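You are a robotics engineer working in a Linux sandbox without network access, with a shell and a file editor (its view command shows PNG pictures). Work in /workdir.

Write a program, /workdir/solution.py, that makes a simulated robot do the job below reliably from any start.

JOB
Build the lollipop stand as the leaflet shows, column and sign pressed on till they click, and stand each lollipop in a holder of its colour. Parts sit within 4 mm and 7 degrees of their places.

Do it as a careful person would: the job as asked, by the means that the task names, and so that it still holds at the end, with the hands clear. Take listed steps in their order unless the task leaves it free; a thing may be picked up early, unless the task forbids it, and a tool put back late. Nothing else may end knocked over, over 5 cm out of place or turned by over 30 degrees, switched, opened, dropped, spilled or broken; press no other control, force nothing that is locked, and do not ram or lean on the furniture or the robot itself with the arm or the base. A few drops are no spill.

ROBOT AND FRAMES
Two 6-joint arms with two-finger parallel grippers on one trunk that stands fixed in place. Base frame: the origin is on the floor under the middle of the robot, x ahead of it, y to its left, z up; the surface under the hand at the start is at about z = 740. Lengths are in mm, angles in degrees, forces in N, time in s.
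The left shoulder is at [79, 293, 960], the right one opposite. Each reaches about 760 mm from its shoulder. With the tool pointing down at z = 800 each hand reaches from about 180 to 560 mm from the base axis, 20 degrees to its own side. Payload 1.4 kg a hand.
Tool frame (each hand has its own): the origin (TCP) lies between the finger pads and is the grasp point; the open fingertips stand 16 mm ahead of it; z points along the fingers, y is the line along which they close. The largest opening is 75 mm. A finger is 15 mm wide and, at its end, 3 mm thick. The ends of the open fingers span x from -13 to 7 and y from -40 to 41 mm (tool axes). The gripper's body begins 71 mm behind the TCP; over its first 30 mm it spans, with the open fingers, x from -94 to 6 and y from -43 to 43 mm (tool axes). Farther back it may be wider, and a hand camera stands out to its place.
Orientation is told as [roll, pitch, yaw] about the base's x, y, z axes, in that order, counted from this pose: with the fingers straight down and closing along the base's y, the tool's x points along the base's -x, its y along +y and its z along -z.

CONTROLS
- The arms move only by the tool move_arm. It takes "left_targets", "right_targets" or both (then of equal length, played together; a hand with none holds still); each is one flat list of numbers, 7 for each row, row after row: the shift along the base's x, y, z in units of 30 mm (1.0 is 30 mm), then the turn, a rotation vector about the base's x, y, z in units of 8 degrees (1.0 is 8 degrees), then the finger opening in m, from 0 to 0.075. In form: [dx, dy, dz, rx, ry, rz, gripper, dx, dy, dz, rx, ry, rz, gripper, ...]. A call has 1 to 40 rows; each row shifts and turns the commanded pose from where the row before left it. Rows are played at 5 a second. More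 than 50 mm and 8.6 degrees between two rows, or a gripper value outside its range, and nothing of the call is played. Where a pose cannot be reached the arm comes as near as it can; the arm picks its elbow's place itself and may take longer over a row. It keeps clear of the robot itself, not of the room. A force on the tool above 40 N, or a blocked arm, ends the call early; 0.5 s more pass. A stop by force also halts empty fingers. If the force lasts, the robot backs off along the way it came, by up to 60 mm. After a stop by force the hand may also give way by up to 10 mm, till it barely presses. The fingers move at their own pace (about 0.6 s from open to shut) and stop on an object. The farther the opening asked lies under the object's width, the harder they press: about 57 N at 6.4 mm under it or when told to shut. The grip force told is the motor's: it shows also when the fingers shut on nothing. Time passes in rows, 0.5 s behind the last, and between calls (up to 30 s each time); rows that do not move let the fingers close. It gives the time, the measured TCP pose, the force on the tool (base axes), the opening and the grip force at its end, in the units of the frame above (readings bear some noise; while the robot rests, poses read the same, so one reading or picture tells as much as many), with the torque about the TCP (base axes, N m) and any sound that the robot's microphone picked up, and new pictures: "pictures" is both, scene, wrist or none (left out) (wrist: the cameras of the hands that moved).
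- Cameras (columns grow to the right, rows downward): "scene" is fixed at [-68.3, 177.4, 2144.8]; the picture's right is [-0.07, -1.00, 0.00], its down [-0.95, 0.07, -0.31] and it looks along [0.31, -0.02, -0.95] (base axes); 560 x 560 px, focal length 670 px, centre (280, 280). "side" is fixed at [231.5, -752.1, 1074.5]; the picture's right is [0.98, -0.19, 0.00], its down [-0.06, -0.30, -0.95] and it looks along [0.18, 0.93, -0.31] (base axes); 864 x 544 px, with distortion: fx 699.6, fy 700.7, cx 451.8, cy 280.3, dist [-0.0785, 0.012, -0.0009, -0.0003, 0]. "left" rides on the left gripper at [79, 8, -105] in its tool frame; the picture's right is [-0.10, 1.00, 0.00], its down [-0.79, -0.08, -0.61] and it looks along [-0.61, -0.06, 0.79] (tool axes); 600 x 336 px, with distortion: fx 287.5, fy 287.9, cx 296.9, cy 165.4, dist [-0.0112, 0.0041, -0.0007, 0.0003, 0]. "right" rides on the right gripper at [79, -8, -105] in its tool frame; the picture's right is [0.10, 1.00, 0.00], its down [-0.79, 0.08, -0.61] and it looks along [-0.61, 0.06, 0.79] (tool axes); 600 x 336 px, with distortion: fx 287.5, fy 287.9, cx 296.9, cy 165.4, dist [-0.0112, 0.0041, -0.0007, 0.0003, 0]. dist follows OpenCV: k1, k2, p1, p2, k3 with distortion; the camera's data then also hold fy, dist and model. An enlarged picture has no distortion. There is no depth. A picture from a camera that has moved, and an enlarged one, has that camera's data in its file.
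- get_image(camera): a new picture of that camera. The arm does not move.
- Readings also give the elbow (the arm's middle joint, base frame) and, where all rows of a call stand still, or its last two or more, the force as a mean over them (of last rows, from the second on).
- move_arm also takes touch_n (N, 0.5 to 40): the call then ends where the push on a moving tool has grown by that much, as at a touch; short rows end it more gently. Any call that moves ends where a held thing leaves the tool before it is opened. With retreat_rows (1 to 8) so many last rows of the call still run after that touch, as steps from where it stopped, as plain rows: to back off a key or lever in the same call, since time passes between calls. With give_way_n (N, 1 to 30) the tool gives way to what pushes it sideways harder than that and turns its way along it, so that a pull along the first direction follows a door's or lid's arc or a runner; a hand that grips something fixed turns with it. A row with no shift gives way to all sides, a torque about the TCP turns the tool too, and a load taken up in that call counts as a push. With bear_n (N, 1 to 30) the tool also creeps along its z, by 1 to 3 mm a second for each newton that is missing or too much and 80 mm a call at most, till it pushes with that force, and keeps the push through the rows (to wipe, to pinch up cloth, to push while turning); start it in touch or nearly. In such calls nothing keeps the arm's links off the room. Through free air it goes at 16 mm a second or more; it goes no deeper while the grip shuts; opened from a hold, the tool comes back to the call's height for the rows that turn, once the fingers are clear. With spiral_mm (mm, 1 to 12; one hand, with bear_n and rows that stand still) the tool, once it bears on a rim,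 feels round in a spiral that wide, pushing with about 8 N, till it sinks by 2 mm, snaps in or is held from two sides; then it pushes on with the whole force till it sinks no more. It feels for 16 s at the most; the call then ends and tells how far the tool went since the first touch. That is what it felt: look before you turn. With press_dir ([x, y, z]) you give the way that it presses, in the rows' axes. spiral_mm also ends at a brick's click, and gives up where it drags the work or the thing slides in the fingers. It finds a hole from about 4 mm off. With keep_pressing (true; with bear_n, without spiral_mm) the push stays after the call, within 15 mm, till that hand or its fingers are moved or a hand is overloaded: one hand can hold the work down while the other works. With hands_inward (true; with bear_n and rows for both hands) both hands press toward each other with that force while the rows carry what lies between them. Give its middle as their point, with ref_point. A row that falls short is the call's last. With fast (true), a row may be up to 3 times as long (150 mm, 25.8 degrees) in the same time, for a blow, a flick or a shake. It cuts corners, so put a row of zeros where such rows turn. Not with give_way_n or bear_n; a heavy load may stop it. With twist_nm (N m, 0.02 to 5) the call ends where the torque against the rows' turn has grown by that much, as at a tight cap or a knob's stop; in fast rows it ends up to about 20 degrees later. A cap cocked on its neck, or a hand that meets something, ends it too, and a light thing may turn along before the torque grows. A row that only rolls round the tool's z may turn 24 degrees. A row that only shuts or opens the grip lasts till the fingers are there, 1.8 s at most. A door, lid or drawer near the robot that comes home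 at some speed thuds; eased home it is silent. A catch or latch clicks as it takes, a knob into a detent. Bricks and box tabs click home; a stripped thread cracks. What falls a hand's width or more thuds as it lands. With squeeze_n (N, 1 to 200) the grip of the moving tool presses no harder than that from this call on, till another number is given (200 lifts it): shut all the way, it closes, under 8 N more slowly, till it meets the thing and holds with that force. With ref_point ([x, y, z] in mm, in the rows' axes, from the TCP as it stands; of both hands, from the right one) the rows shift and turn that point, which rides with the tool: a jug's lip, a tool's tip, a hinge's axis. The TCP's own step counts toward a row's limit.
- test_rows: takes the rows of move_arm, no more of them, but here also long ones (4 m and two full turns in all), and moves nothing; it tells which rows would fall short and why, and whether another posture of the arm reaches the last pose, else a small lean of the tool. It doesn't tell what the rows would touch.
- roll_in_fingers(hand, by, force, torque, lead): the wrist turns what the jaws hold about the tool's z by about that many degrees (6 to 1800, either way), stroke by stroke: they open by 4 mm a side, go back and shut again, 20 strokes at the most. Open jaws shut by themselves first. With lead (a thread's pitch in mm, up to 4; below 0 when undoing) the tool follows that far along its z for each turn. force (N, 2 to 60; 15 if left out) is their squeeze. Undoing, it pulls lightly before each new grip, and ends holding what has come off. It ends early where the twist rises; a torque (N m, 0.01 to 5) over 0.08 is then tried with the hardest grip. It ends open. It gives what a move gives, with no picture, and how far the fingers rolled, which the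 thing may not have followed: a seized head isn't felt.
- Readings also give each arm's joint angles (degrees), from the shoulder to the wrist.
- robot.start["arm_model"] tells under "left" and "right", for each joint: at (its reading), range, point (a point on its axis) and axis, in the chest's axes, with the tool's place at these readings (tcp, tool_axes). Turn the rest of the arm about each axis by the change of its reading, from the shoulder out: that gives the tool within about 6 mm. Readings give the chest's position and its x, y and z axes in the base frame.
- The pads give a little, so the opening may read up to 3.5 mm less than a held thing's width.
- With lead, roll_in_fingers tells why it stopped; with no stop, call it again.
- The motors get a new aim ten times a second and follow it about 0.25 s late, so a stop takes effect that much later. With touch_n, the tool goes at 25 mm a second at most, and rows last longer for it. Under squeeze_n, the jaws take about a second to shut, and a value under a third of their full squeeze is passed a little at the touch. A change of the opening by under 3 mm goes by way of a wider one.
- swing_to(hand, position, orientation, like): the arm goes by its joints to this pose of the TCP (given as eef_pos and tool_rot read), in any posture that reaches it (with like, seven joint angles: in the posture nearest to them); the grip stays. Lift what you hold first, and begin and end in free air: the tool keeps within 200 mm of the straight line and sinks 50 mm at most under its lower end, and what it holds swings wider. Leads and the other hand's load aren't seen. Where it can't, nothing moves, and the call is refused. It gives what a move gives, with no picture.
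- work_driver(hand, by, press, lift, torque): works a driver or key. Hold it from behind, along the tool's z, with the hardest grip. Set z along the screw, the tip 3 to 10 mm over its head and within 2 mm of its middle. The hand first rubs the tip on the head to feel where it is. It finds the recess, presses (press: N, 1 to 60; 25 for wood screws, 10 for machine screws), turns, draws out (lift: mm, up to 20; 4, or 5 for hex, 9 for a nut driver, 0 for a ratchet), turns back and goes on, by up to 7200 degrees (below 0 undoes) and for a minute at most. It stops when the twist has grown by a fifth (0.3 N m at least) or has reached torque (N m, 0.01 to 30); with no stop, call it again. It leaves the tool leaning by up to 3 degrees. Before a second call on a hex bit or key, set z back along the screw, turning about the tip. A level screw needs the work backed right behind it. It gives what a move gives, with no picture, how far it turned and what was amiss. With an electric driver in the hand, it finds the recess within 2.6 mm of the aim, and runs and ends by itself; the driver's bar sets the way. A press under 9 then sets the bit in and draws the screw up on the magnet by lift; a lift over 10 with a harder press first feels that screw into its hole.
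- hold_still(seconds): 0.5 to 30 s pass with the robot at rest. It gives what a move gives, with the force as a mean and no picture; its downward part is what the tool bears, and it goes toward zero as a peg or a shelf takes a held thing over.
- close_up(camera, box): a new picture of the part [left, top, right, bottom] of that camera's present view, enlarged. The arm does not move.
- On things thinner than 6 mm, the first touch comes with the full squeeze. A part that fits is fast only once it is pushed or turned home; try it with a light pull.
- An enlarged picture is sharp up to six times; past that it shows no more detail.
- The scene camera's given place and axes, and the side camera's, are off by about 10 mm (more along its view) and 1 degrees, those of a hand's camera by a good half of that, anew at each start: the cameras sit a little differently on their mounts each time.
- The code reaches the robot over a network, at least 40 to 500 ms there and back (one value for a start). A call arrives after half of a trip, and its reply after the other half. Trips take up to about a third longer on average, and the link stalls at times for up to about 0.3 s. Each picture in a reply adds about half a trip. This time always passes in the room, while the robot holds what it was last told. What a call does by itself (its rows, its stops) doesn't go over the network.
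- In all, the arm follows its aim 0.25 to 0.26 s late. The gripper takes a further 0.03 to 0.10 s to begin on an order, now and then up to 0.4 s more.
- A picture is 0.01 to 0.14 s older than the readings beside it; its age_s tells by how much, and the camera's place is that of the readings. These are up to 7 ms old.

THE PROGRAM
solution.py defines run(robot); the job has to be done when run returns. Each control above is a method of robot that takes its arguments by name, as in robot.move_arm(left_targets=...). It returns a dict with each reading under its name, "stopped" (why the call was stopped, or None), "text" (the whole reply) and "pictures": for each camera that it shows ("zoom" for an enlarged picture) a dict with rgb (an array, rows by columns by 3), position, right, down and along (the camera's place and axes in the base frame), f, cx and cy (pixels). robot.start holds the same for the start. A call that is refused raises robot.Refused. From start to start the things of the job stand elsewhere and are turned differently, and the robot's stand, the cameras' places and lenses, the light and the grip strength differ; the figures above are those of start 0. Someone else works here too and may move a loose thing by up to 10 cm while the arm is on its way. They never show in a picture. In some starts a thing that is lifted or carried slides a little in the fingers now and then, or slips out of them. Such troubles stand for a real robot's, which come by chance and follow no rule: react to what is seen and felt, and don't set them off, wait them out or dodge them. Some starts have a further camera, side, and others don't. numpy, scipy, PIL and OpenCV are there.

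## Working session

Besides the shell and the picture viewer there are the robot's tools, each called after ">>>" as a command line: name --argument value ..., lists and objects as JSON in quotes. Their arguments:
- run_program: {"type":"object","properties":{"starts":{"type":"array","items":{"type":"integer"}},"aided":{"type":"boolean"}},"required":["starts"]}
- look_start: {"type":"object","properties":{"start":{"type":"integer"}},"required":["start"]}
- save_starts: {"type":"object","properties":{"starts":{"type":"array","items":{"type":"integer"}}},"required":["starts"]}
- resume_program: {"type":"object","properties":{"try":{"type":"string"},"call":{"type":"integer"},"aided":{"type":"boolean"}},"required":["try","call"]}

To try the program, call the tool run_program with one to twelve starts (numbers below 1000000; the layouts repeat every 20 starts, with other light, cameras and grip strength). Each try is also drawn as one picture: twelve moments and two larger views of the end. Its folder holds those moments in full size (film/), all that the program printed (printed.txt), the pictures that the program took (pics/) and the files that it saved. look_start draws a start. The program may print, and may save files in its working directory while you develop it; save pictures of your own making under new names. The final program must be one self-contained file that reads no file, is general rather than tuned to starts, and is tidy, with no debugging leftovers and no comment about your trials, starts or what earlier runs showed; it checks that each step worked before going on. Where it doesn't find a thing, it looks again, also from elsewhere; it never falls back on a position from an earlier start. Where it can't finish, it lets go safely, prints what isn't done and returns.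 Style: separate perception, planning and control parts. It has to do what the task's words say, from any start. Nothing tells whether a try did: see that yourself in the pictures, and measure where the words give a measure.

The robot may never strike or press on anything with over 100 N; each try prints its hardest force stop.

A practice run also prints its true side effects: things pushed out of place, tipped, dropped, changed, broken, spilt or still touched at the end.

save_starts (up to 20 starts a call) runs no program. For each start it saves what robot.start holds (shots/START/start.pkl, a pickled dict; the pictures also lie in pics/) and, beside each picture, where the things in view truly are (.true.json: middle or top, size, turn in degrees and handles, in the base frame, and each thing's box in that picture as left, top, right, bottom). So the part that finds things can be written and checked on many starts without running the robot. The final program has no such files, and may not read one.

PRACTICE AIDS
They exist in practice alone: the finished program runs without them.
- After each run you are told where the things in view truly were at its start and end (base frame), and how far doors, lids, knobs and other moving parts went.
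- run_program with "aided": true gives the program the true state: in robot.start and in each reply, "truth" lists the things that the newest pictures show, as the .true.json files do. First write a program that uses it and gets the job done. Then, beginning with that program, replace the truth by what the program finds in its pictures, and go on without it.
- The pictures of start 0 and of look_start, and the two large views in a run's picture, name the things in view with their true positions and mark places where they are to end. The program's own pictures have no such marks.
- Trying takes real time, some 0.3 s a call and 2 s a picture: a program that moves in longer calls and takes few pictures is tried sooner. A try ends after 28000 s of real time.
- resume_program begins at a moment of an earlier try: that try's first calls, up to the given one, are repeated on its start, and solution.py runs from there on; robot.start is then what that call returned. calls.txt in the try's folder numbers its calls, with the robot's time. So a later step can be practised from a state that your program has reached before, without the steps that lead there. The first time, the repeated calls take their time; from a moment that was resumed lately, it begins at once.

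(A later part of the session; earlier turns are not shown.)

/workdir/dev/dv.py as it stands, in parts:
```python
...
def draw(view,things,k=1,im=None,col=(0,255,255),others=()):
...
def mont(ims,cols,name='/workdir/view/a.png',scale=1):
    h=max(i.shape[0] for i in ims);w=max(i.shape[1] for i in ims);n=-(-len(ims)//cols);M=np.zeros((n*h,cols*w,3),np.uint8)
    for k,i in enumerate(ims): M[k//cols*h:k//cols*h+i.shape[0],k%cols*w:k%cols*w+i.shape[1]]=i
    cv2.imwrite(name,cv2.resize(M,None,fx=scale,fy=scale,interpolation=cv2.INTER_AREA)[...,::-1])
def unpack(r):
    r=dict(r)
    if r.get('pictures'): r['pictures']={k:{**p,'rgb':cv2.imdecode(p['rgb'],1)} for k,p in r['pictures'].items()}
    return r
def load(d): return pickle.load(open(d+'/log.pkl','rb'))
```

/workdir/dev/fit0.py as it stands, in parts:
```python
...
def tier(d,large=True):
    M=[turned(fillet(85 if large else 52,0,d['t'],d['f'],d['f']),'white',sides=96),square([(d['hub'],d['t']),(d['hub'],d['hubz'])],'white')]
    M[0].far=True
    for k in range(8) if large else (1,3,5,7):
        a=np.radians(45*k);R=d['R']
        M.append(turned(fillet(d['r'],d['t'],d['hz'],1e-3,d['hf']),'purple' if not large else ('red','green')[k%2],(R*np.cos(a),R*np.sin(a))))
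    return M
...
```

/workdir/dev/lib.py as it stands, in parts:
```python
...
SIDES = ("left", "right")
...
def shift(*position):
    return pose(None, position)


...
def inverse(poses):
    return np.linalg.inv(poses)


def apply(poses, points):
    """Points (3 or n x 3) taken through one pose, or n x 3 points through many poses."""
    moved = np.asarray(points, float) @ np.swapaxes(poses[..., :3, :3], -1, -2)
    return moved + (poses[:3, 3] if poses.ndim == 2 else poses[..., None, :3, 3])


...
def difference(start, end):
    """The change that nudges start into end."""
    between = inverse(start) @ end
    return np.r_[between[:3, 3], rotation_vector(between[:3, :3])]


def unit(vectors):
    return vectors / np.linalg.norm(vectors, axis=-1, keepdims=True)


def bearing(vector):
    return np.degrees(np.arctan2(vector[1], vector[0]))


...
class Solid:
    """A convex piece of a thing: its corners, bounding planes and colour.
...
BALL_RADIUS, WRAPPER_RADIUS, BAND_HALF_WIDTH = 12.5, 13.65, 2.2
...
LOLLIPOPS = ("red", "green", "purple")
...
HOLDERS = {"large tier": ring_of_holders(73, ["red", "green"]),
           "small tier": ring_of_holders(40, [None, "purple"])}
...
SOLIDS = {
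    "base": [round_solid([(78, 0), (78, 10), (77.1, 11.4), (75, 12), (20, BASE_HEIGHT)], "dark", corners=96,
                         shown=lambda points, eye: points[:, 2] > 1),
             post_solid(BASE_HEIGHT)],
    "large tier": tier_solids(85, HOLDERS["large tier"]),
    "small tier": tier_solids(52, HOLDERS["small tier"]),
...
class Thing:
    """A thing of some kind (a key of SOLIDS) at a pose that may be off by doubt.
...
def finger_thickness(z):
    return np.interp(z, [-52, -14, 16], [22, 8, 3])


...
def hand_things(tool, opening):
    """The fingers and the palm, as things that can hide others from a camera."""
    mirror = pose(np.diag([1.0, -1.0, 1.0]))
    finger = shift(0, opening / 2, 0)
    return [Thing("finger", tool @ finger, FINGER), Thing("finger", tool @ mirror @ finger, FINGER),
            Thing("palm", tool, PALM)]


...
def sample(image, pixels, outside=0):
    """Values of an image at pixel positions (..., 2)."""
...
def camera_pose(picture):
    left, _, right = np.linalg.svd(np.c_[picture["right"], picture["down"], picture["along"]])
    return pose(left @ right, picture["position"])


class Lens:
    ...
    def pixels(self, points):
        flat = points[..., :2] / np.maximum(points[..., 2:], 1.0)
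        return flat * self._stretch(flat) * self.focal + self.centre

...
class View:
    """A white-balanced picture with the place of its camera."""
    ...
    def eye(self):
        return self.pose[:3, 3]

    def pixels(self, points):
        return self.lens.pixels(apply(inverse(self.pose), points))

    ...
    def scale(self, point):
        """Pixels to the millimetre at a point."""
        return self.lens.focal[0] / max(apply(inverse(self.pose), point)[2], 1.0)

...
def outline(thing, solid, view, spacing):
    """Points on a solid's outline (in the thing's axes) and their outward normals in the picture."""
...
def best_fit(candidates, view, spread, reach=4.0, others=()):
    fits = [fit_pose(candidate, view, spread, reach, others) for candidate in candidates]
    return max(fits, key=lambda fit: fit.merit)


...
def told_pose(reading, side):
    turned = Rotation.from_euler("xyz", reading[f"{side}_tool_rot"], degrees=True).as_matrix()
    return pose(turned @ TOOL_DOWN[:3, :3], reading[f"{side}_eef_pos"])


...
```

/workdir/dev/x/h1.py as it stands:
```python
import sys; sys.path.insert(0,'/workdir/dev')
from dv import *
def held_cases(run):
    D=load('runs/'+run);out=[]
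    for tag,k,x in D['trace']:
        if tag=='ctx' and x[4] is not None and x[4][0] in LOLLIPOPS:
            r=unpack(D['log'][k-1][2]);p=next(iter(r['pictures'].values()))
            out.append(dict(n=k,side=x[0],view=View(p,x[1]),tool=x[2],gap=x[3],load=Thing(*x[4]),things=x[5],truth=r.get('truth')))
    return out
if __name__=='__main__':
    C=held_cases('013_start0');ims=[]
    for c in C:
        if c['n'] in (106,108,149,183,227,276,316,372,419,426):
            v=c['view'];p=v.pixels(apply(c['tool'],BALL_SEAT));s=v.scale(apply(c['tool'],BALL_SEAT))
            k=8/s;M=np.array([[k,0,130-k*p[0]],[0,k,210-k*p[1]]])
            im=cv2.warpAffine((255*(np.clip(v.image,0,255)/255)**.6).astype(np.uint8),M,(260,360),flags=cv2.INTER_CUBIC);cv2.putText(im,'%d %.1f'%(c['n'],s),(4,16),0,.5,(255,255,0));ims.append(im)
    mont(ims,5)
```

View /workdir/view/a.png

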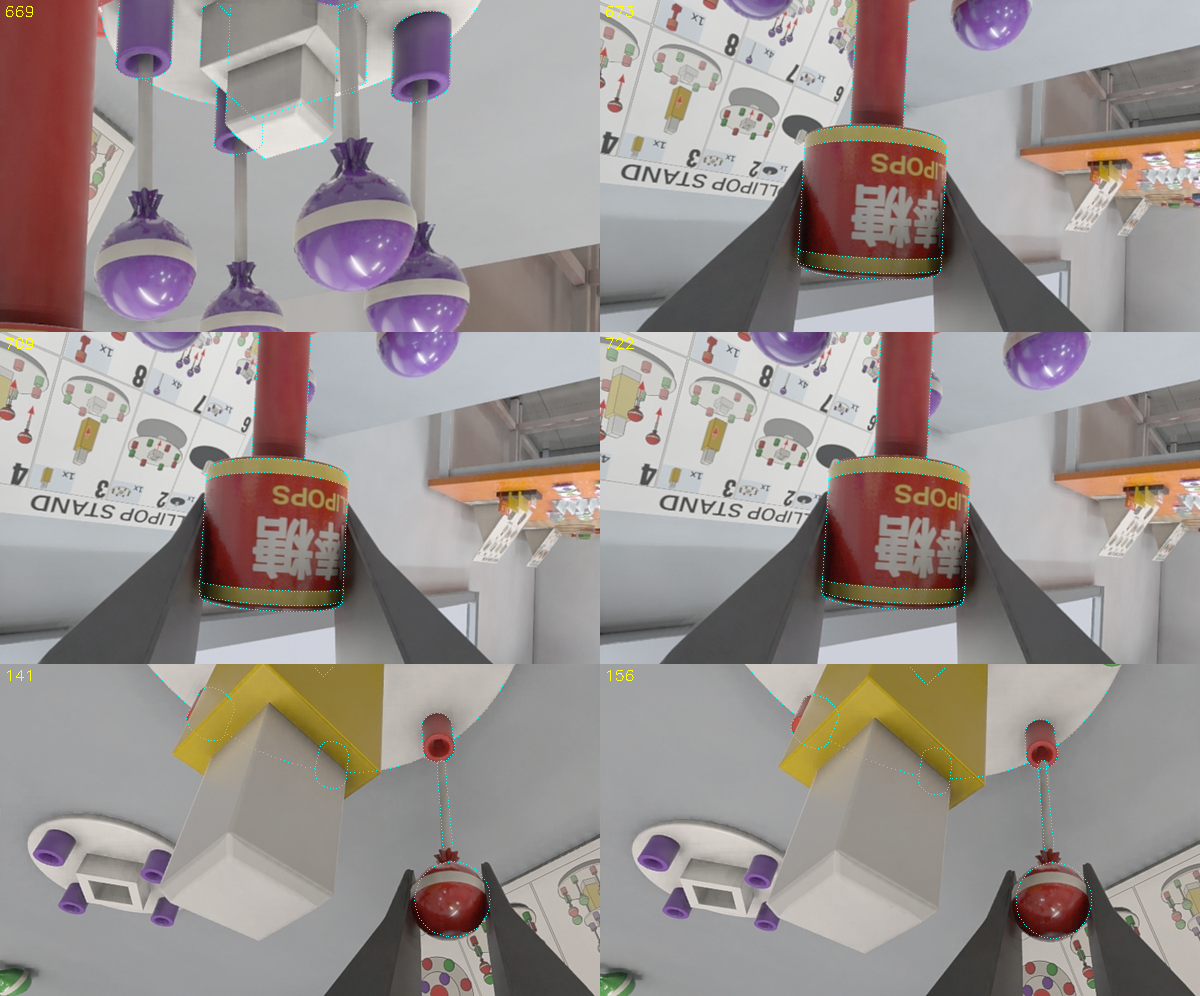

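```bash
cd /workdir; sed -E 's/ +/ /g; s/([0-9]\.[0-9][0-9])[0-9]+/\1/g' runs/016_start37/trace.txt | awk '$1>=88 && $1<=142' | cut -c1-130 | head -50; cat dev/x/c1.py; python - <<'E'
import sys; sys.path.insert(0,'/workdir/dev')
from dv import *
D=load('runs/016_start37')
for n in (141,156):
    r=D['log'][n-1][2]
    print([(t['name'],t['centre'],t['yaw'],t['tilt']) for t in r['truth'] if 'large' in t['name'] or t['centre'][2]>800])
    for tag,k,x in D['trace']:
        if k==n and tag=='fit': print(x[0][0],x[0][1][:3,3],x[0][1][:3,2],bearing(x[0][1][:,0]),'cam',x[1][:3,3])
E
```

```text
88 lowered [0.24 1.18 2.35] []
89 pressed 5 [-0.16 1.67 0.86] ['snap'] [-4.0, 3.8, 1.7] None
94 stand large tier 0.98 279
94 observe left large tier 1.08 [-0.08 -1.04 0.63 -0.13 0.1 -0.01]
94 stand column 0.98 176
94 observe left column 2.09 [ 0.66 -0.3 -0.3 -0.2 0.33 -0.18]
94 seated [ 0.1 -0.06 0.07 -0.13 0.17 -0.18]
96 ==== next red [414.71 -88.14 752.5 ] ('large tier', 0) {'left': np.float64(0.62), 'right': np.float64(1.29)}
99 band 0.39
99 measure red 0.89 82 [ 2.09 -1.43 -0.47]
101 band 0.31
101 measure red 0.85 105 [ 1.83 -0.52 0.01]
104 settle [1.95 1.37]
105 closed 24.6 [-3.62 1.67 10.67 1. ]
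110 push 15.0 7.54
111 push 7.46 1.54
113 ball [-4.99 0.03 9.67] stick 17.04 1.0 0.25 1.23
113 swung 20.0 -2.96
116 ball [-4.99 0.03 9.67] stick 17.04 1.5 0.26 0.78
116 stand large tier 0.98 85
116 observe left large tier 0.39 [ 0.01 -0.82 0.18 0.11 0.05 0.04]
118 ball [-4.99 0.03 9.67] stick 17.29 1.0 0.27 1.08
118 stand large tier 0.97 92
118 observe left large tier 0.16 [-0.1 -0.35 -0.15 0.11 -0.02 0.07]
118 settle [0.73]
119 dip [-1.8 0.53 1.55]
120 down [-1.5 1.25 10.58]
122 ball [-4.99 0.03 9.67] stick 17.79 1.37 0.26 0.87
122 stand large tier 0.99 85
122 observe left large tier 2.18 [0.88 1.16 0.02 0.01 0.03 0.36]
124 settle [2.76 2.68 0.5 ]
125 dip [-0.61 -1.25 2.28]
126 down [ 0.07 0.34 10.6 ]
128 ball [-4.99 0.03 9.67] stick 17.79 1.62 0.25 0.78
128 stand large tier 0.91 82
128 observe left large tier 0.2 [-0.4 -0.41 -0.07 0.14 -0.02 0.05]
129 settle [2. 0.49]
130 dip [ 0.27 -0.64 1.37]
131 down [ 3.49 -2.52 7.59]
133 ball [-4.99 0.03 9.67] stick 17.79 1.5 0.25 0.84
133 stand large tier 0.98 87
133 observe left large tier 0.53 [ 0.51 0.06 0.61 0.09 -0.07 0.18]
136 settle [1.37 2.55 1.76 0.64]
137 dip [ 0.98 -0.94 4.7 ]
139 ball [-5.07 0.03 9.61] stick 16.79 1.62 0.25 0.63
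139 stand large tier 0.96 79
139 observe left large tier 0.17 [ 0.04 -0.35 0.4 0.14 0.02 0.11]
141 ball [-5.07 0.03 9.61] stick 17.04 1.5 0.25 0.78
141 stand large tier 0.93 82
141 observe left large tier 0.06 [-0.1 -0.15 0.02 0.17 -0.04 0.13]
# believed vs true centre of the held part at each picture
import sys; sys.path.insert(0,'/workdir/dev')
from dv import *
NAME={v:k for k,v in KIND.items()};H={'sign':62,'column':66,'large tier':12,'small tier':12}
for run in sys.argv[2:]:
  D=load('runs/'+run)
  for tag,k,x in D['trace']:
    if tag=='ctx' and x[4] is not None and x[4][0]==sys.argv[1]:
        P=x[2]@x[4][1];c=apply(P,(0,0,H[x[4][0]]));T=[t for t in D['log'][k-1][2].get('truth') or [] if t['name']==NAME[x[4][0]]]
        b=[p for n,p in x[5] if n=='base'][0]
        if T: print(run[4:],k,x[0][0],'rel base',(c-b[:3,3]).round(1),'true',T[0]['centre'],T[0]['tilt'],'base',b[:3,3].round(1),'tool tilt',np.degrees(np.arccos(-x[2][2,2])).round())
[('large stand tier', [435.0, 20.0, 768.0], -1.0, 0), ('cherry lollipop', [504.0, 21.0, 842.0], -121.0, 2), ('stand column', [435.0, 20.0, 846.0], 179.0, 0), ('stand sign', [252.0, -28.0, 802.0], -40.0, 0)]
red [513.86  24.47 868.79] [-0. -0.  1.] -29.881104851977568 cam [407.24  89.31 960.73]
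large tier [438.78  24.36 756.57] [0. 0. 1.] 0.9879832668998658 cam [407.24  89.31 960.73]
[('large stand tier', [435.0, 20.0, 768.0], -1.0, 0), ('cherry lollipop', [501.0, 22.0, 841.0], -121.0, 2), ('stand column', [435.0, 20.0, 846.0], 179.0, 0), ('stand sign', [252.0, -28.0, 802.0], -40.0, 0)]
red [512.27  26.86 867.27] [ 0.01 -0.    1.  ] -29.846725960212666 cam [405.85  91.91 959.31]
large tier [439.55  25.33 756.37] [0.   0.01 1.  ] 1.1476787012960592 cam [405.85  91.91 959.31]
```

```bash
cd /workdir; cat > dev/x/m1.py <<'E'
# overlay believed fingers on a late wide picture of each side
import sys; sys.path.insert(0,'/workdir/dev')
from dv import *
ims=[]
for run in sys.argv[1:]:
    D=load('runs/'+run)
    for side in SIDES:
        ctx=[x for t,k,x in D['trace'] if t=='ctx' and x[0]==side][-1]
        M=inverse(ctx[2])@ctx[1];st=unpack(D['start']);p=st['pictures'][side]
        M0=inverse(told_pose(st,side))@camera_pose(p)
        print(run,side,difference(M0,M),st[side+'_opening'])
        v=View(p,M);v.image=255*(np.clip(v.image,0,255)/255)**.6
        im=draw(v,hand_things(np.eye(4),st[side+'_opening'])[:2],2)
        ims.append(im[330:,100:1100])
mont(ims,1)
E
python dev/x/m1.py 016_start37 015_start0
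```

```text
016_start37 left [ -2.2   -1.75 -15.62  -0.18   0.32   0.05] 75.1
016_start37 right [ -3.34   1.77 -11.26  -0.26   0.1    0.15] 74.8
015_start0 left [ 2.77  1.54  1.7   0.15 -0.11 -0.47] 75.0
015_start0 right [ 1.88 -0.67 -2.78 -0.08  0.69 -0.08] 74.8
```

View /workdir/view/a.png

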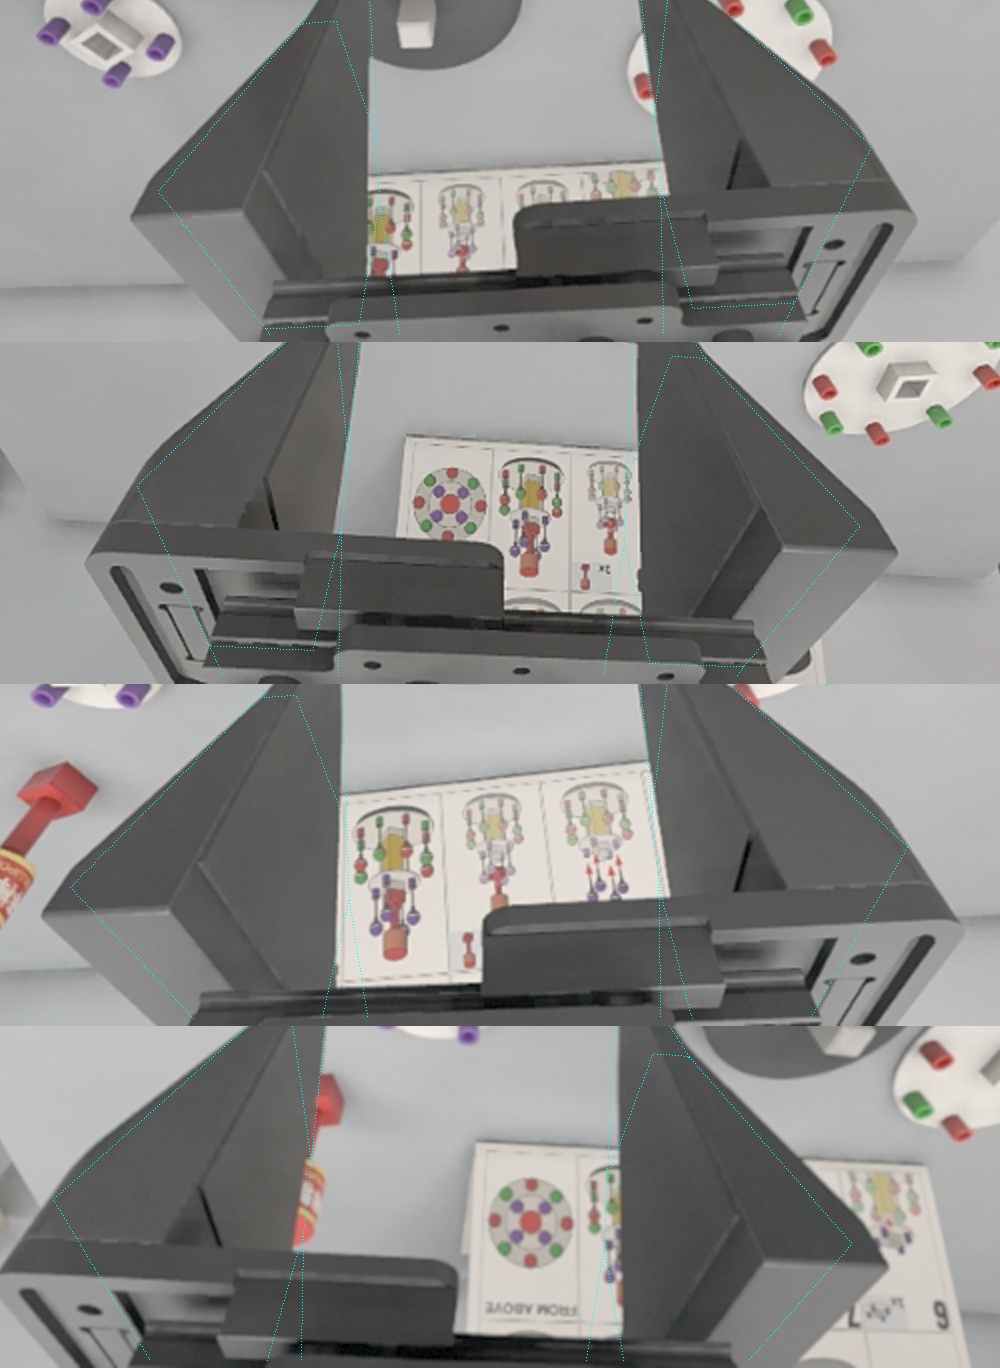

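```bash
cd /workdir; cat > dev/x/m2.py <<'E'
# finger fit vs EKF mount
import sys; sys.path.insert(0,'/workdir/dev')
from dv import *
def tips(opening):
    out=[(6.5,16),(-5,16),(-48,-26),(6.5,-26)]
    S=[]
    for k in (1,-1):
        for o,sh in (([(6.5, 16), (-5, 16), (-36, -14), (6.5, -14)],lambda p,e:p[:,2]>-13.5),):
            S.append(Solid([(x,k*(opening/2+y),z) for x,z in o for y in (0,finger_thickness(z))],'dark',shown=sh))
    return S
ims=[];R=[]
for run in sys.argv[1:]:
    D=load(run)
    for side in SIDES:
        ctx=[x for t,k,x in D['trace'] if t=='ctx' and x[0]==side][-1]
        M=inverse(ctx[2])@ctx[1];st=unpack(D['start']);p=st['pictures'][side]
        M0=inverse(told_pose(st,side))@camera_pose(p)
        v=View(p,M0);S=tips(st[side+'_opening']);s=unit(M0[:3,3])
        fit=best_fit([Thing('f',shift(*s*d),S) for d in (0,12,-12)],v,(10,10,10,1,1,1),8)
        M1=inverse(fit.pose)@M0
        e=apply(inverse(M)@shift(0,0,0),(0,0,0))-apply(inverse(M1),(0,0,0));R.append(e)
        print(run[9:],side[0],round(fit.support,2),fit.count,'ekf',difference(M0,M)[:3].round(1),'fingers',difference(M0,M1).round(1),'tcp ekf-fing',e.round(1),np.sqrt(np.diag(fit.covariance)).round(1))
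        v.pose=M1;v.image=255*(np.clip(v.image,0,255)/255)**.6
        ims.append(draw(v,[Thing('f',np.eye(4),S)],4)[400:800,600:1800])
R=np.array(R);print(R[::2].mean(0),R[1::2].mean(0),R.std(0))
mont(ims[:3],1)
E
python dev/x/m2.py runs/016* runs/015*
```

```text
start21 l 0.77 58 ekf [-3.8  0.1 -8.5] fingers [-3.6 -0.9 -6.5  0.3 -0.3 -0.2] tcp ekf-fing [ 1.1 -0.1  2. ] [0.4 0.4 0.9 0.7 0.9 0.7]
start21 r 0.76 55 ekf [  0.    1.5 -13.1] fingers [ -0.6  -1.7 -11.7   0.3   0.1  -0.1] tcp ekf-fing [-0.7 -2.6  1.5] [0.4 0.4 1.  0.7 0.9 0.8]
start22 l 0.52 33 ekf [-6.3  2.9 -0.8] fingers [ -3.6   7.1 -27.1   0.1  -0.2  -0.5] tcp ekf-fing [  4.    3.1 -26.4] [1.  0.6 2.1 0.9 1.  0.8]
start22 r 0.67 63 ekf [-0.7  1.3 16.3] fingers [-1.1 -0.7 19.8  0.6  0.2  0.7] tcp ekf-fing [-0.5 -1.8  3.5] [0.2 0.4 0.6 0.6 0.8 0.7]
start24 l 0.75 60 ekf [ 0.7 -1.2 -2.6] fingers [ 2.2 -1.8 -0.1  0.4 -0.2  0.5] tcp ekf-fing [ 1.2 -2.3  2.5] [0.4 0.4 0.9 0.7 0.9 0.7]
start24 r 0.74 60 ekf [3.  2.8 0.4] fingers [3.  3.4 1.5 0.4 0.  0.2] tcp ekf-fing [ 0.2 -0.3  1. ] [0.3 0.4 0.8 0.7 0.9 0.8]
start25 l 0.78 64 ekf [ 1.  -3.6  2.4] fingers [ 3.2 -3.7  5.3  0.5  0.1  0.1] tcp ekf-fing [1.  0.1 2.9] [0.3 0.3 0.8 0.6 0.9 0.7]
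start25 r 0.79 61 ekf [-2.6  1.9 -4.2] fingers [-2.1  1.1 -1.7  0.3  0.  -0. ] tcp ekf-fing [ 0.6 -1.3  2.4] [0.3 0.4 0.8 0.6 0.9 0.8]
start29 l 0.81 59 ekf [  1.8   1.7 -16.9] fingers [  1.2   2.3 -15.1   0.3   0.    0.2] tcp ekf-fing [-1.  -1.3  1.8] [0.4 0.4 1.  0.7 0.9 0.8]
start29 r 0.77 61 ekf [1.8 3.5 0.1] fingers [4.4 2.3 1.6 0.3 0.2 0. ] tcp ekf-fing [ 1.2 -0.9  1.5] [0.3 0.4 0.8 0.6 0.9 0.7]
start30 l 0.79 58 ekf [ -2.9  -3.2 -13.8] fingers [ -4.8  -1.3 -12.3   0.3  -0.2  -0.3] tcp ekf-fing [-1.1  0.6  1.5] [0.4 0.4 0.9 0.7 0.9 0.8]
start30 r 0.78 60 ekf [-0.8  3.3 -3.7] fingers [-0.7  3.  -2.9  0.5 -0.  -0.1] tcp ekf-fing [ 0.7 -0.1  0.9] [0.3 0.4 0.9 0.7 0.9 0.7]
start34 l 0.8 60 ekf [-0.  -5.6 -8.5] fingers [ 1.4 -5.3 -6.   0.3 -0.   0.1] tcp ekf-fing [0.9 0.3 2.6] [0.4 0.3 0.9 0.6 0.9 0.8]
start34 r 0.58 45 ekf [-5.7  5.5  8.5] fingers [-5.1 -1.2 -2.6  0.2 -0.2 -0.7] tcp ekf-fing [ -0.   -6.2 -11. ] [0.5 0.3 1.2 0.7 0.9 0.7]
start37 l 0.77 56 ekf [ -2.2  -1.8 -15.6] fingers [ -0.3  -2.4 -14.3   0.4  -0.1   0.5] tcp ekf-fing [ 0.9 -2.   1.3] [0.4 0.4 1.1 0.7 0.9 0.8]
start37 r 0.82 61 ekf [ -3.3   1.8 -11.3] fingers [-4.   2.  -8.9  0.3  0.   0.1] tcp ekf-fing [-0.8 -1.1  2.4] [0.4 0.3 0.9 0.7 0.9 0.7]
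start0 l 0.85 67 ekf [2.8 1.5 1.7] fingers [ 3.5  0.4  1.5  0.2 -0.2 -0.1] tcp ekf-fing [ 0.5 -1.3 -0.2] [0.3 0.4 0.7 0.6 0.9 0.7]
start0 r 0.78 61 ekf [ 1.9 -0.7 -2.8] fingers [ 2.4 -0.5 -0.7  0.4  0.2  0.2] tcp ekf-fing [-0.6 -0.9  2. ] [0.3 0.4 0.8 0.6 0.9 0.7]
start12 l 0.76 63 ekf [ -2.5 -10.3   2.7] fingers [ -2.5 -11.7   4.3   0.3  -0.1   0.1] tcp ekf-fing [ 0.6 -0.9  1.6] [0.3 0.3 0.7 0.6 0.9 0.7]
start12 r 0.79 58 ekf [  0.9  -6.2 -12.9] fingers [ -1.4  -7.5 -10.9   0.3  -0.   -0.2] tcp ekf-fing [-1.2 -1.8  2. ] [0.4 0.3 0.9 0.6 0.9 0.7]
start13 l 0.73 61 ekf [-5.  -4.4  1.8] fingers [-6.8 -5.7  4.9  0.3 -0.1  0.1] tcp ekf-fing [-1.1 -2.4  3.1] [0.3 0.4 0.8 0.6 0.9 0.8]
start13 r 0.79 61 ekf [-1.9 -0.2 -4.8] fingers [-2.9  0.1 -5.   0.3 -0.  -0.2] tcp ekf-fing [-0.4  0.3 -0.2] [0.4 0.3 0.8 0.7 0.9 0.7]
start19 l 0.78 61 ekf [ 0.2 -1.8 -3. ] fingers [ 1.  -4.7 -0.9  0.4 -0.2  0.7] tcp ekf-fing [ 0.1 -3.2  2.2] [0.3 0.4 0.9 0.6 0.9 0.7]
start19 r 0.62 53 ekf [ 8.6 -5.8  0. ] fingers [ 6.9 -8.8  6.4  0.5 -0.  -1.3] tcp ekf-fing [-1.9 -2.9  6.4] [0.4 0.4 0.9 0.7 0.9 0.7]
start3 l 0.82 66 ekf [ 5.2 -4.9  1.2] fingers [ 3.6 -5.4  2.4  0.3 -0.1 -0.4] tcp ekf-fing [-1.4 -1.4  1.3] [0.3 0.3 0.8 0.6 0.9 0.7]
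start3 r 0.77 66 ekf [-2.2 -0.7  9.4] fingers [-4.5 -1.7 11.   0.4 -0.2 -0.5] tcp ekf-fing [-1.  -2.2  1.6] [0.3 0.4 0.7 0.6 0.8 0.7]
start7 l 0.77 62 ekf [-2.6  3.6  2. ] fingers [-2.3  2.3  3.4  0.4  0.1  0.3] tcp ekf-fing [-0.1 -1.6  1.4] [0.3 0.4 0.7 0.6 0.9 0.7]
start7 r 0.73 66 ekf [-0.1  1.2 13.6] fingers [-2.4 -0.3 15.7  0.5 -0.  -0.1] tcp ekf-fing [-0.9 -2.3  2.2] [0.3 0.3 0.6 0.6 0.8 0.7]
[ 0.4  -0.89 -0.18] [-0.38 -1.72  1.15] [1.17 1.6  5.83]
```

View /workdir/view/a.png

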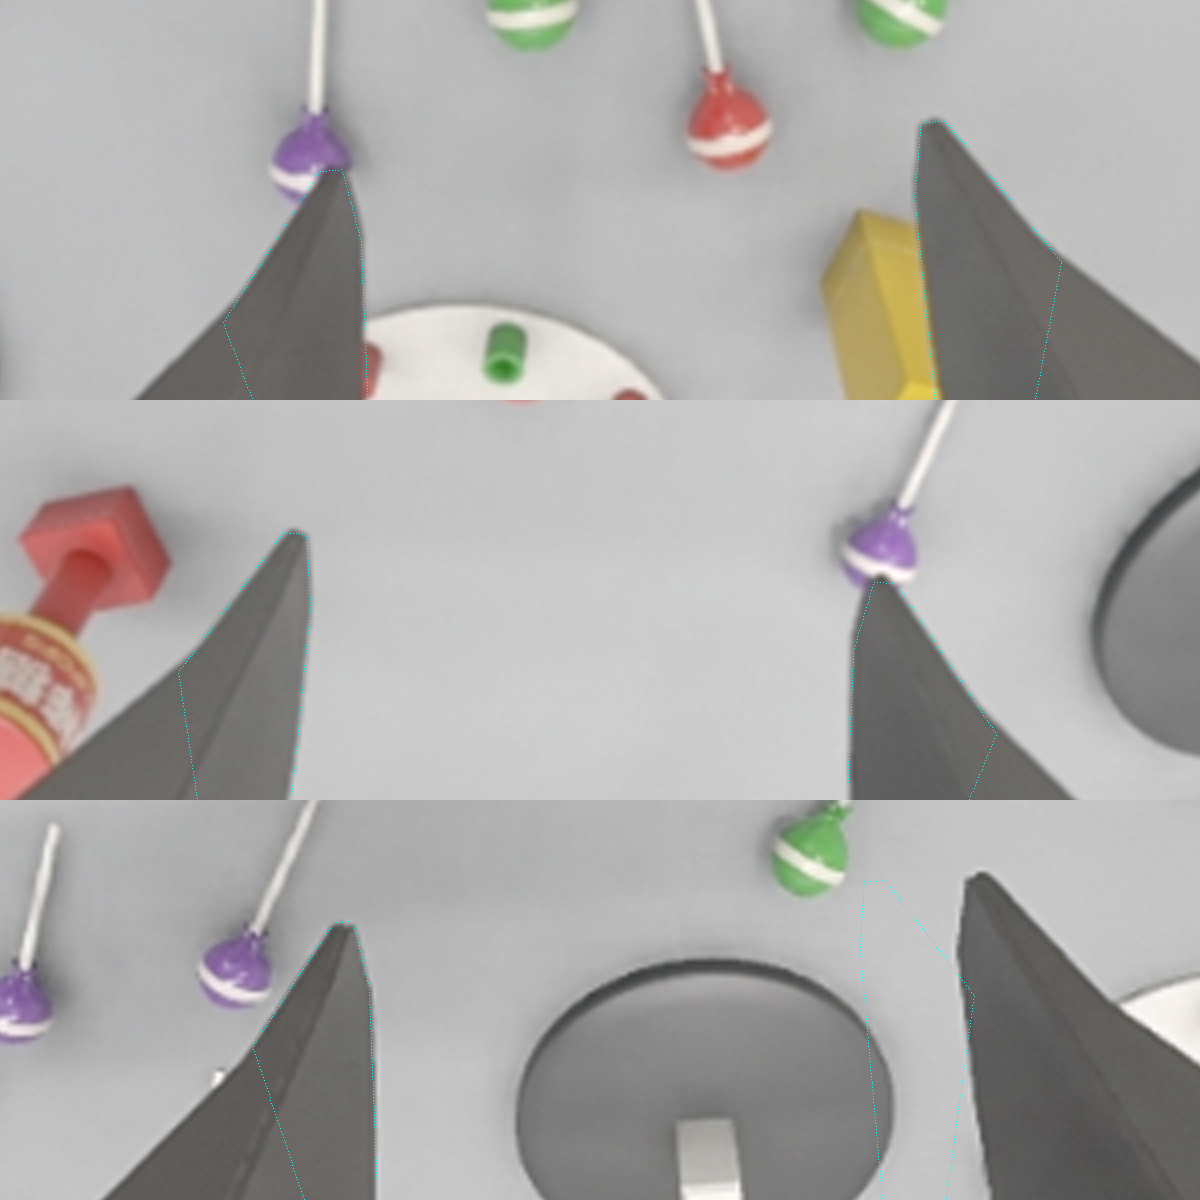

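```bash
cd /workdir; cat > dev/x/m3.py <<'E'
# overlay everything believed at call n (ctx), magnified
import sys; sys.path.insert(0,'/workdir/dev')
from dv import *
D=load('runs/'+sys.argv[1]);ims=[]
for n in map(int,sys.argv[2:]):
    x=[x for t,k,x in D['trace'] if t=='ctx' and k==n][0]
    p=next(iter(unpack(D['log'][n-1][2])['pictures'].values()));v=View(p,x[1]);v.image=255*(np.clip(v.image,0,255)/255)**.7
    T=[Thing(k,P) for k,P in x[5] if np.linalg.norm(P[:3,3]-x[2][:3,3])<200]+([Thing(x[4][0],x[2]@x[4][1])] if x[4] else [])+hand_things(x[2],x[3])[:2]
    ims.append(draw(v,T,2));print(n,(inverse(x[2])@x[1])[:3,3])
mont(ims,1)
E
python dev/x/m3.py 016_start37 113 141
```

```text
113 [  87.2     5.86 -114.66]
141 [  87.2     5.85 -114.8 ]
```

View /workdir/view/a.png

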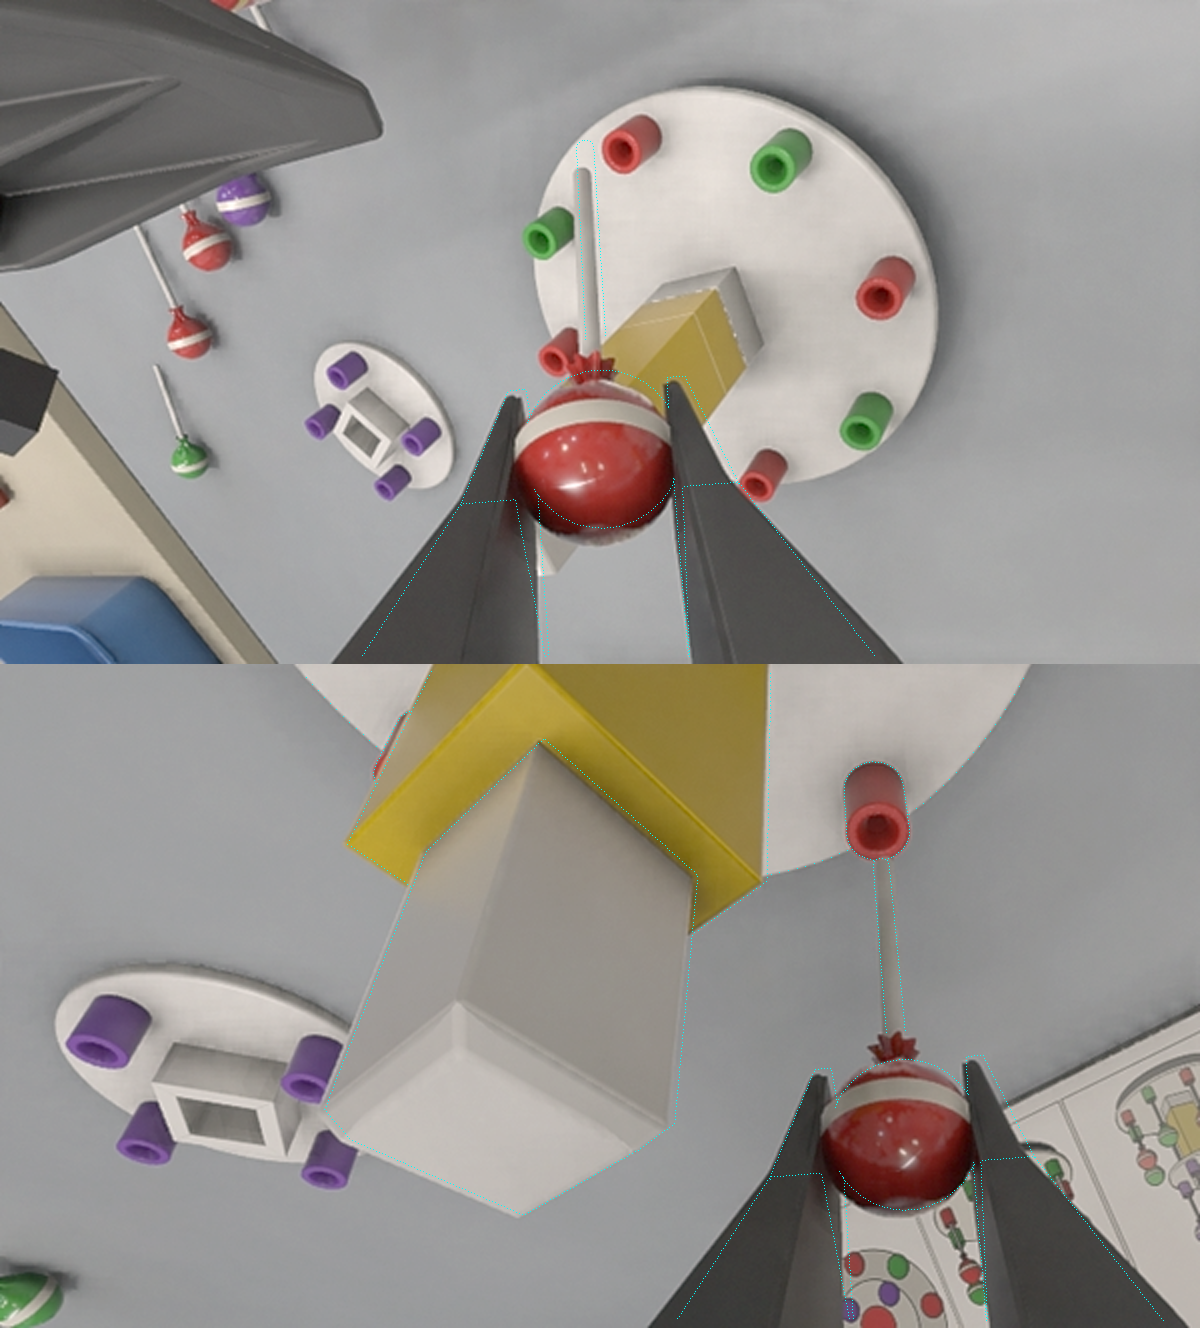

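```bash
cd /workdir; cat dev/x/h3.py | head -30; cat > dev/x/h6.py <<'E'
# crops of held balls with the fitted outline (first picture of each lollipop)
import sys; sys.path.insert(0,'/workdir/dev')
from dv import *
S=[]
for run in sys.argv[1:]:
    D=load(run);ctx={k:x for t,k,x in D['trace'] if t=='ctx'};nx=0
    for t,k,x in D['trace']:
        if t=='!==== next': nx=k
        if t=='fit' and x[0][0] in LOLLIPOPS and ctx[k][4] is not None:
            p=next(iter(unpack(D['log'][k-1][2])['pictures'].values()))
            S.append((run[5:],nx,k,p,ctx[k][1],ctx[k][2],ctx[k][3],x[0][0],x[0][1],ctx[k][4][1]))
pickle.dump(S,open('/tmp/held.pkl','wb'));print(len(S))
E
python dev/x/h6.py runs/015* runs/016*; cat > dev/x/h7.py <<'E'
import sys; sys.path.insert(0,'/workdir/dev')
from dv import *
S=pickle.load(open('/tmp/held.pkl','rb'));ims=[]
for run,nx,k,p,cam,tool,gap,kind,P,prior in S[::len(S)//24][:24]:
    v=View(p,cam);c=v.pixels(P[:3,3]);s=v.scale(P[:3,3]);f=200/(36*s)
    M=np.array([[f,0,100-f*c[0]],[0,f,100-f*c[1]]]);im=cv2.warpAffine((255*(np.clip(v.image,0,255)/255)**.6).astype(np.uint8),M,(200,200),flags=cv2.INTER_CUBIC)
    for q in v.pixels(apply(P,outline(Thing(kind,P),SOLIDS[kind][0],v,5)[0])): x,y=np.round(M@np.r_[q,1]).astype(int);im[y,x]=(0,255,255)
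    cv2.putText(im,f'{run[9:]}:{k}',(2,12),0,.4,(255,255,0));ims.append(im)
mont(ims,6)
E
python dev/x/h7.py
```

```text
import sys; sys.path.insert(0,'/workdir/dev/x')
from h1 import *
import lib,io,os
lib._OUT=open(os.devnull,'w')
for run in sys.argv[1:]:
  C=held_cases(run);last=-99;print('\n'+run,end='')
  for c in C:
    v,tool=c['view'],c['tool']
    if c['n']-last>12: load=Thing(c['load'].kind,held_lollipop(BALL_SEAT,stick_angle(c['load'].pose)));print('\n',c['n'],load.kind[0],end=' ');sp=14
    last=c['n']
    place,good=held_lollipop_fit(v,tool,load,sp);sp=10
    if good: load.pose=inverse(tool)@place
    a=lib._TRACE[-1][2];print('| %.1f %.1f e%.1f%s'%(a[2],a[3],a[5],'' if good else '!'),end=' ')
452
```

View /workdir/view/a.png

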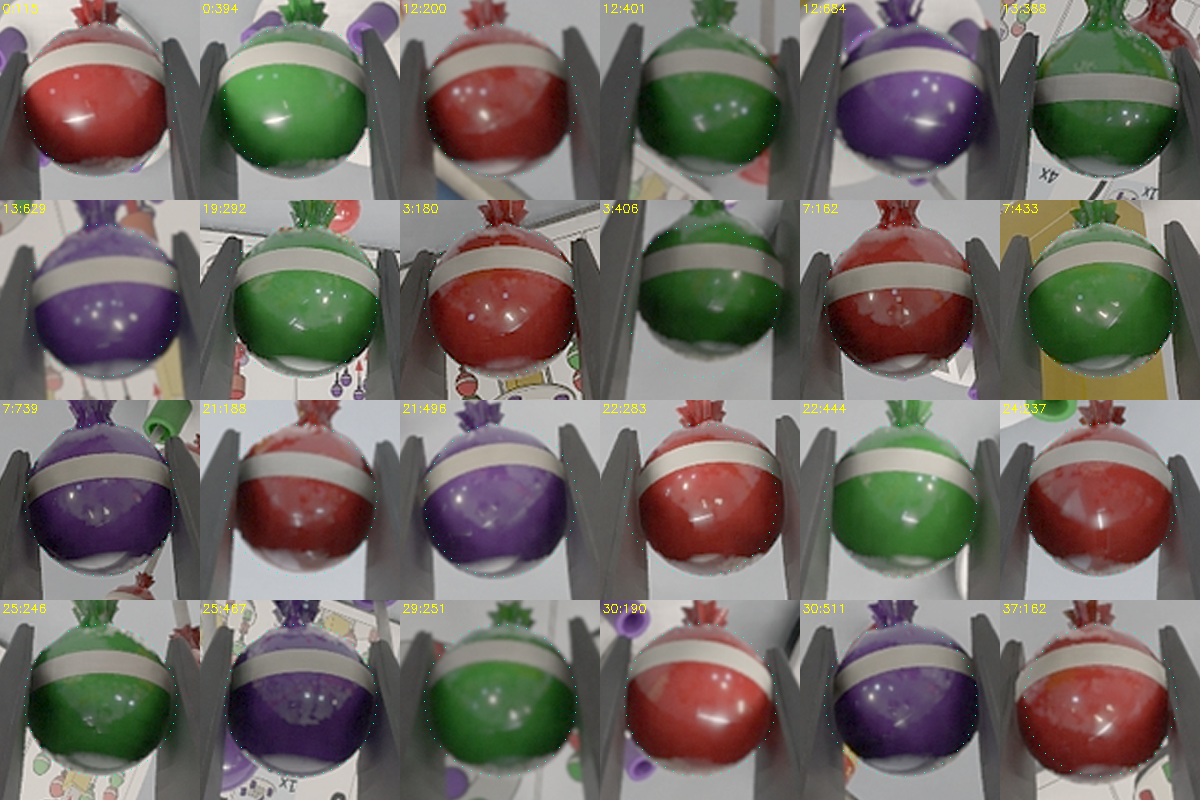

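```bash
cd /workdir; cat > dev/x/h8.py <<'E'
import sys; sys.path.insert(0,'/workdir/dev')
from dv import *
def size_fit(view, place, tool):
    light = np.log(view.image + 25)
    sight = unit(place[:3, 3] - view.eye)
    toward = unit(-sight - place[:3, 2] * (-sight @ place[:3, 2]))
    ray = unit(place[:3, 3] + WRAPPER_RADIUS * toward - view.eye)
    across = unit(np.cross(sight, place[:3, 2]))
    angles = np.radians(np.r_[np.arange(-64, -15, 3), np.arange(16, 65, 3)])[:, None]
    arc = np.cos(angles) * np.cross(across, sight) + np.sin(angles) * across
    moves = np.arange(-14, 14.1, 0.5)[:, None, None] * ray + np.arange(-1.6, 1.7, 0.2)[:, None] * across
    centres = place[:3, 3] + moves[..., None, :]
    inside, outside = (sample(light, view.pixels(centres + (WRAPPER_RADIUS + k) * arc)) for k in (-0.45, 0.45))
    scores = np.sqrt(np.linalg.norm(inside - outside, axis=-1).clip(0, 0.8)).mean(axis=-1)
    scores = gaussian_filter1d(scores, 2, axis=0)
    i, j = np.unravel_index(scores.argmax(), scores.shape)
    return moves[i, j] @ ray, moves[i, j] @ across, scores.max()
if __name__=='__main__':
  S=pickle.load(open('/tmp/held.pkl','rb'));G={}
  for run,nx,k,p,cam,tool,gap,kind,P,prior in S:
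    G.setdefault(run,{}).setdefault(nx,[]).append(size_fit(View(p,cam),P,tool))
  sd=[];allm=[]
  for run,g in G.items():
    print(run[4:],' | '.join(' '.join('%.0f'%a[0] for a in v[:3]) for v in g.values()))
    for v in g.values():
        v=np.array(v);allm.append(np.median(v,0))
        if len(v)>1: sd.append(v[:,0].std(ddof=1))
  print(np.median(sd),np.percentile(sd,90),np.median(allm,0),np.std(allm,0))
E
python dev/x/h8.py
```

```text
start0 1 2 | 4 1 | -1 0 1 | -2 -0 | -1 0 | 1 2 | -3 -3 | -2 2 | -3 -2 | -0 0 | -2 -1 | -0 -1 2 | -4 -3 -3
start12 -1 -0 1 | -1 -1 | 3 -0 0 | 4 3 3 | 1 4 4 | 3 4 1 | -3 -2 -2 | 1 2 1 | 0 -0 | 1 0 | -10 -6 -4 | 0 0 | 2 -1
start13 5 5 | 1 2 2 | 0 2 | 1 3 | 4 3 2 | 2 -2 -2 | 1 1 | 2 1 4 | 2 3 | 5 1 1 | -2 -2 -2 | 3 1 | 2 3 4
start19 2 2 2 | 2 1 | 2 2 2 | 1 1 | -2 0 0 | 3 3 | 3 2 | 2 2 | -1 -3 | 0 1 | 0 2 | 1 3
start3 -1 -1 | 4 4 3 | 4 4 | 1 0 1 | -3 -6 -4 | -2 -3 | -1 0 | 14 14 7 | 1 1 | -0 -0 -0 | 2 0 | 0 1
start7 -4 -2 -4 | 10 -2 -1 | 2 3 | 0 3 | 2 3 | 5 4 2 | -1 0 | -2 0 | -2 -1 -0 | 1 -1 -1 | -3 -1 | 0 -3 | 0 0 -0 | -7 -7 -6 | -0 -1 0
start21 -2 -1 | 8 9 | 7 6 6 | -1 0 | -4 -2 -3 | -2 2 | -1 0 | 8 8 5 | 0 3 | -0 -1 -1 | -1 -2 | -2 -0 -1
start22 -5 -6 -6 | -4 -4 -4 | -1 -1 | -0 -1 0 | 2 1 1 | -6 2 0 | 2 3 1 | 1 -2 | 3 4 | -6 -6 -3 | -5 -5 | 4 4 3
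start24 -0 1 | 5 1 1 | 4 2
start25 -1 -4 -5 | 2 3 3 | 1 0 | 2 1 2 | 3 3 4 | -2 0 -0 | -1 0 0 | -4 0 -1 | 2 -3 -0 | -2 -3 -4 | -1 0 -0 | -2 -2 -2
start29 10 9 | 6 6 5 | 1 2 2 | 2 1 -0 | 2 1 | 3 5 4 | 3 2 3 | 4 5 4
start30 -2 -3 -2 | 2 4 4 | 2 1 | 1 1 | 1 -0 | -1 0 -1 | -1 1 | 2 1 | 0 1 | -2 -2 -2 | -0 2 | -3 -2
start34 0 -0 -2 | 5 4
start37 -7 -7 -7 | 2 -0 -0 | -1 -2 -2 | 2 1 | 0 -0 | 5 3 4 | -2 -1 -1 | 2 -0 0 | -5 -1 1 | -1 -1 | 2 1 1 | -1 -1 | -1 1 1
0.7215434266902677 1.7677669529663687 [ 0.5  -0.05  0.84] [2.7  0.99 0.03]
```

```bash
cd /workdir; cat > dev/x/h9.py <<'E'
import sys; sys.path.insert(0,'/workdir/dev/x')
from h8 import *
S=pickle.load(open('/tmp/held.pkl','rb'));out=[];cur=None
NAME={v:k for k,v in KIND.items()}
for run,nx,k,p,cam,tool,gap,kind,P,prior in S:
    if run!=cur: D=load('runs/'+run);cur=run
    fits=[x for t,n,x in D['trace'] if t=='fit' and n==k and x[0][0] in HOLDERS]
    if not fits: continue
    T=D['log'][k-1][2]['truth'];tier=fits[0][0];tt=[t for t in T if t['name']==NAME[tier[0]]]
    L=sorted([t for t in T if t['name']==NAME[kind]],key=lambda t:-t['centre'][2])
    if not tt or not L or L[0]['tilt']>12: continue
    true=L[0]['centre'][2]+33.7*np.cos(np.radians(L[0]['tilt']))-(tt[0]['centre'][2]-12)
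    ray=unit(P[:3,3]-cam[:3,3]);err=(true-(P[2,3]-tier[1][2,3]))/ray[2]
    out.append((size_fit(View(p,cam),P,tool)[0],err,ray[2]))
out=np.array(out);print(len(out),np.corrcoef(out[:,:2].T)[0,1],np.polyfit(out[:,0],out[:,1],1),out[:,1].std(),(out[:,1]-out[:,0]).std(),np.percentile(out[:,1]-out[:,0],[1,5,25,50,75,95,99]),np.percentile(out[:,1],[1,5,25,50,75,95,99]))
print(out[np.abs(out[:,:2]).max(1)>6][:40,:2].round().T)
E
python dev/x/h9.py
```

```text
295 0.8639401856010851 [ 0.8  -6.12] 2.9325975856763233 1.6061252787022773 [-11.04  -8.81  -7.11  -6.22  -5.11  -3.54  -2.79] [-12.97 -11.78  -7.34  -5.77  -4.04  -1.63   0.65]
[[  2.  -0.   2.  -3.  -2.  -1.  -3.  -3.   1.  -2.  -1.  -0.   0.   4.   1.  -2.  -2.  -6.  -4.   0.  -1.   5.   2.  -2.  -2.  -0.  -0.   1.  -2.  -2.  -4.  -4.   1.  -3.  -1.  -6.  -4.  -4.  -3.
    0.]
 [ -6.  -6.  -6.  -8.  -7.  -9. -10.  -9.  -7.  -7.  -7.  -6.  -6.  -7.  -6.  -9.  -9. -10. -10.  -6.  -7.  -7.  -6.  -9. -10. -12.  -7.  -7.  -8.  -9. -11. -10.  -6.  -8.  -9.  -9.  -8.  -9.  -7.
   -6.]]
```

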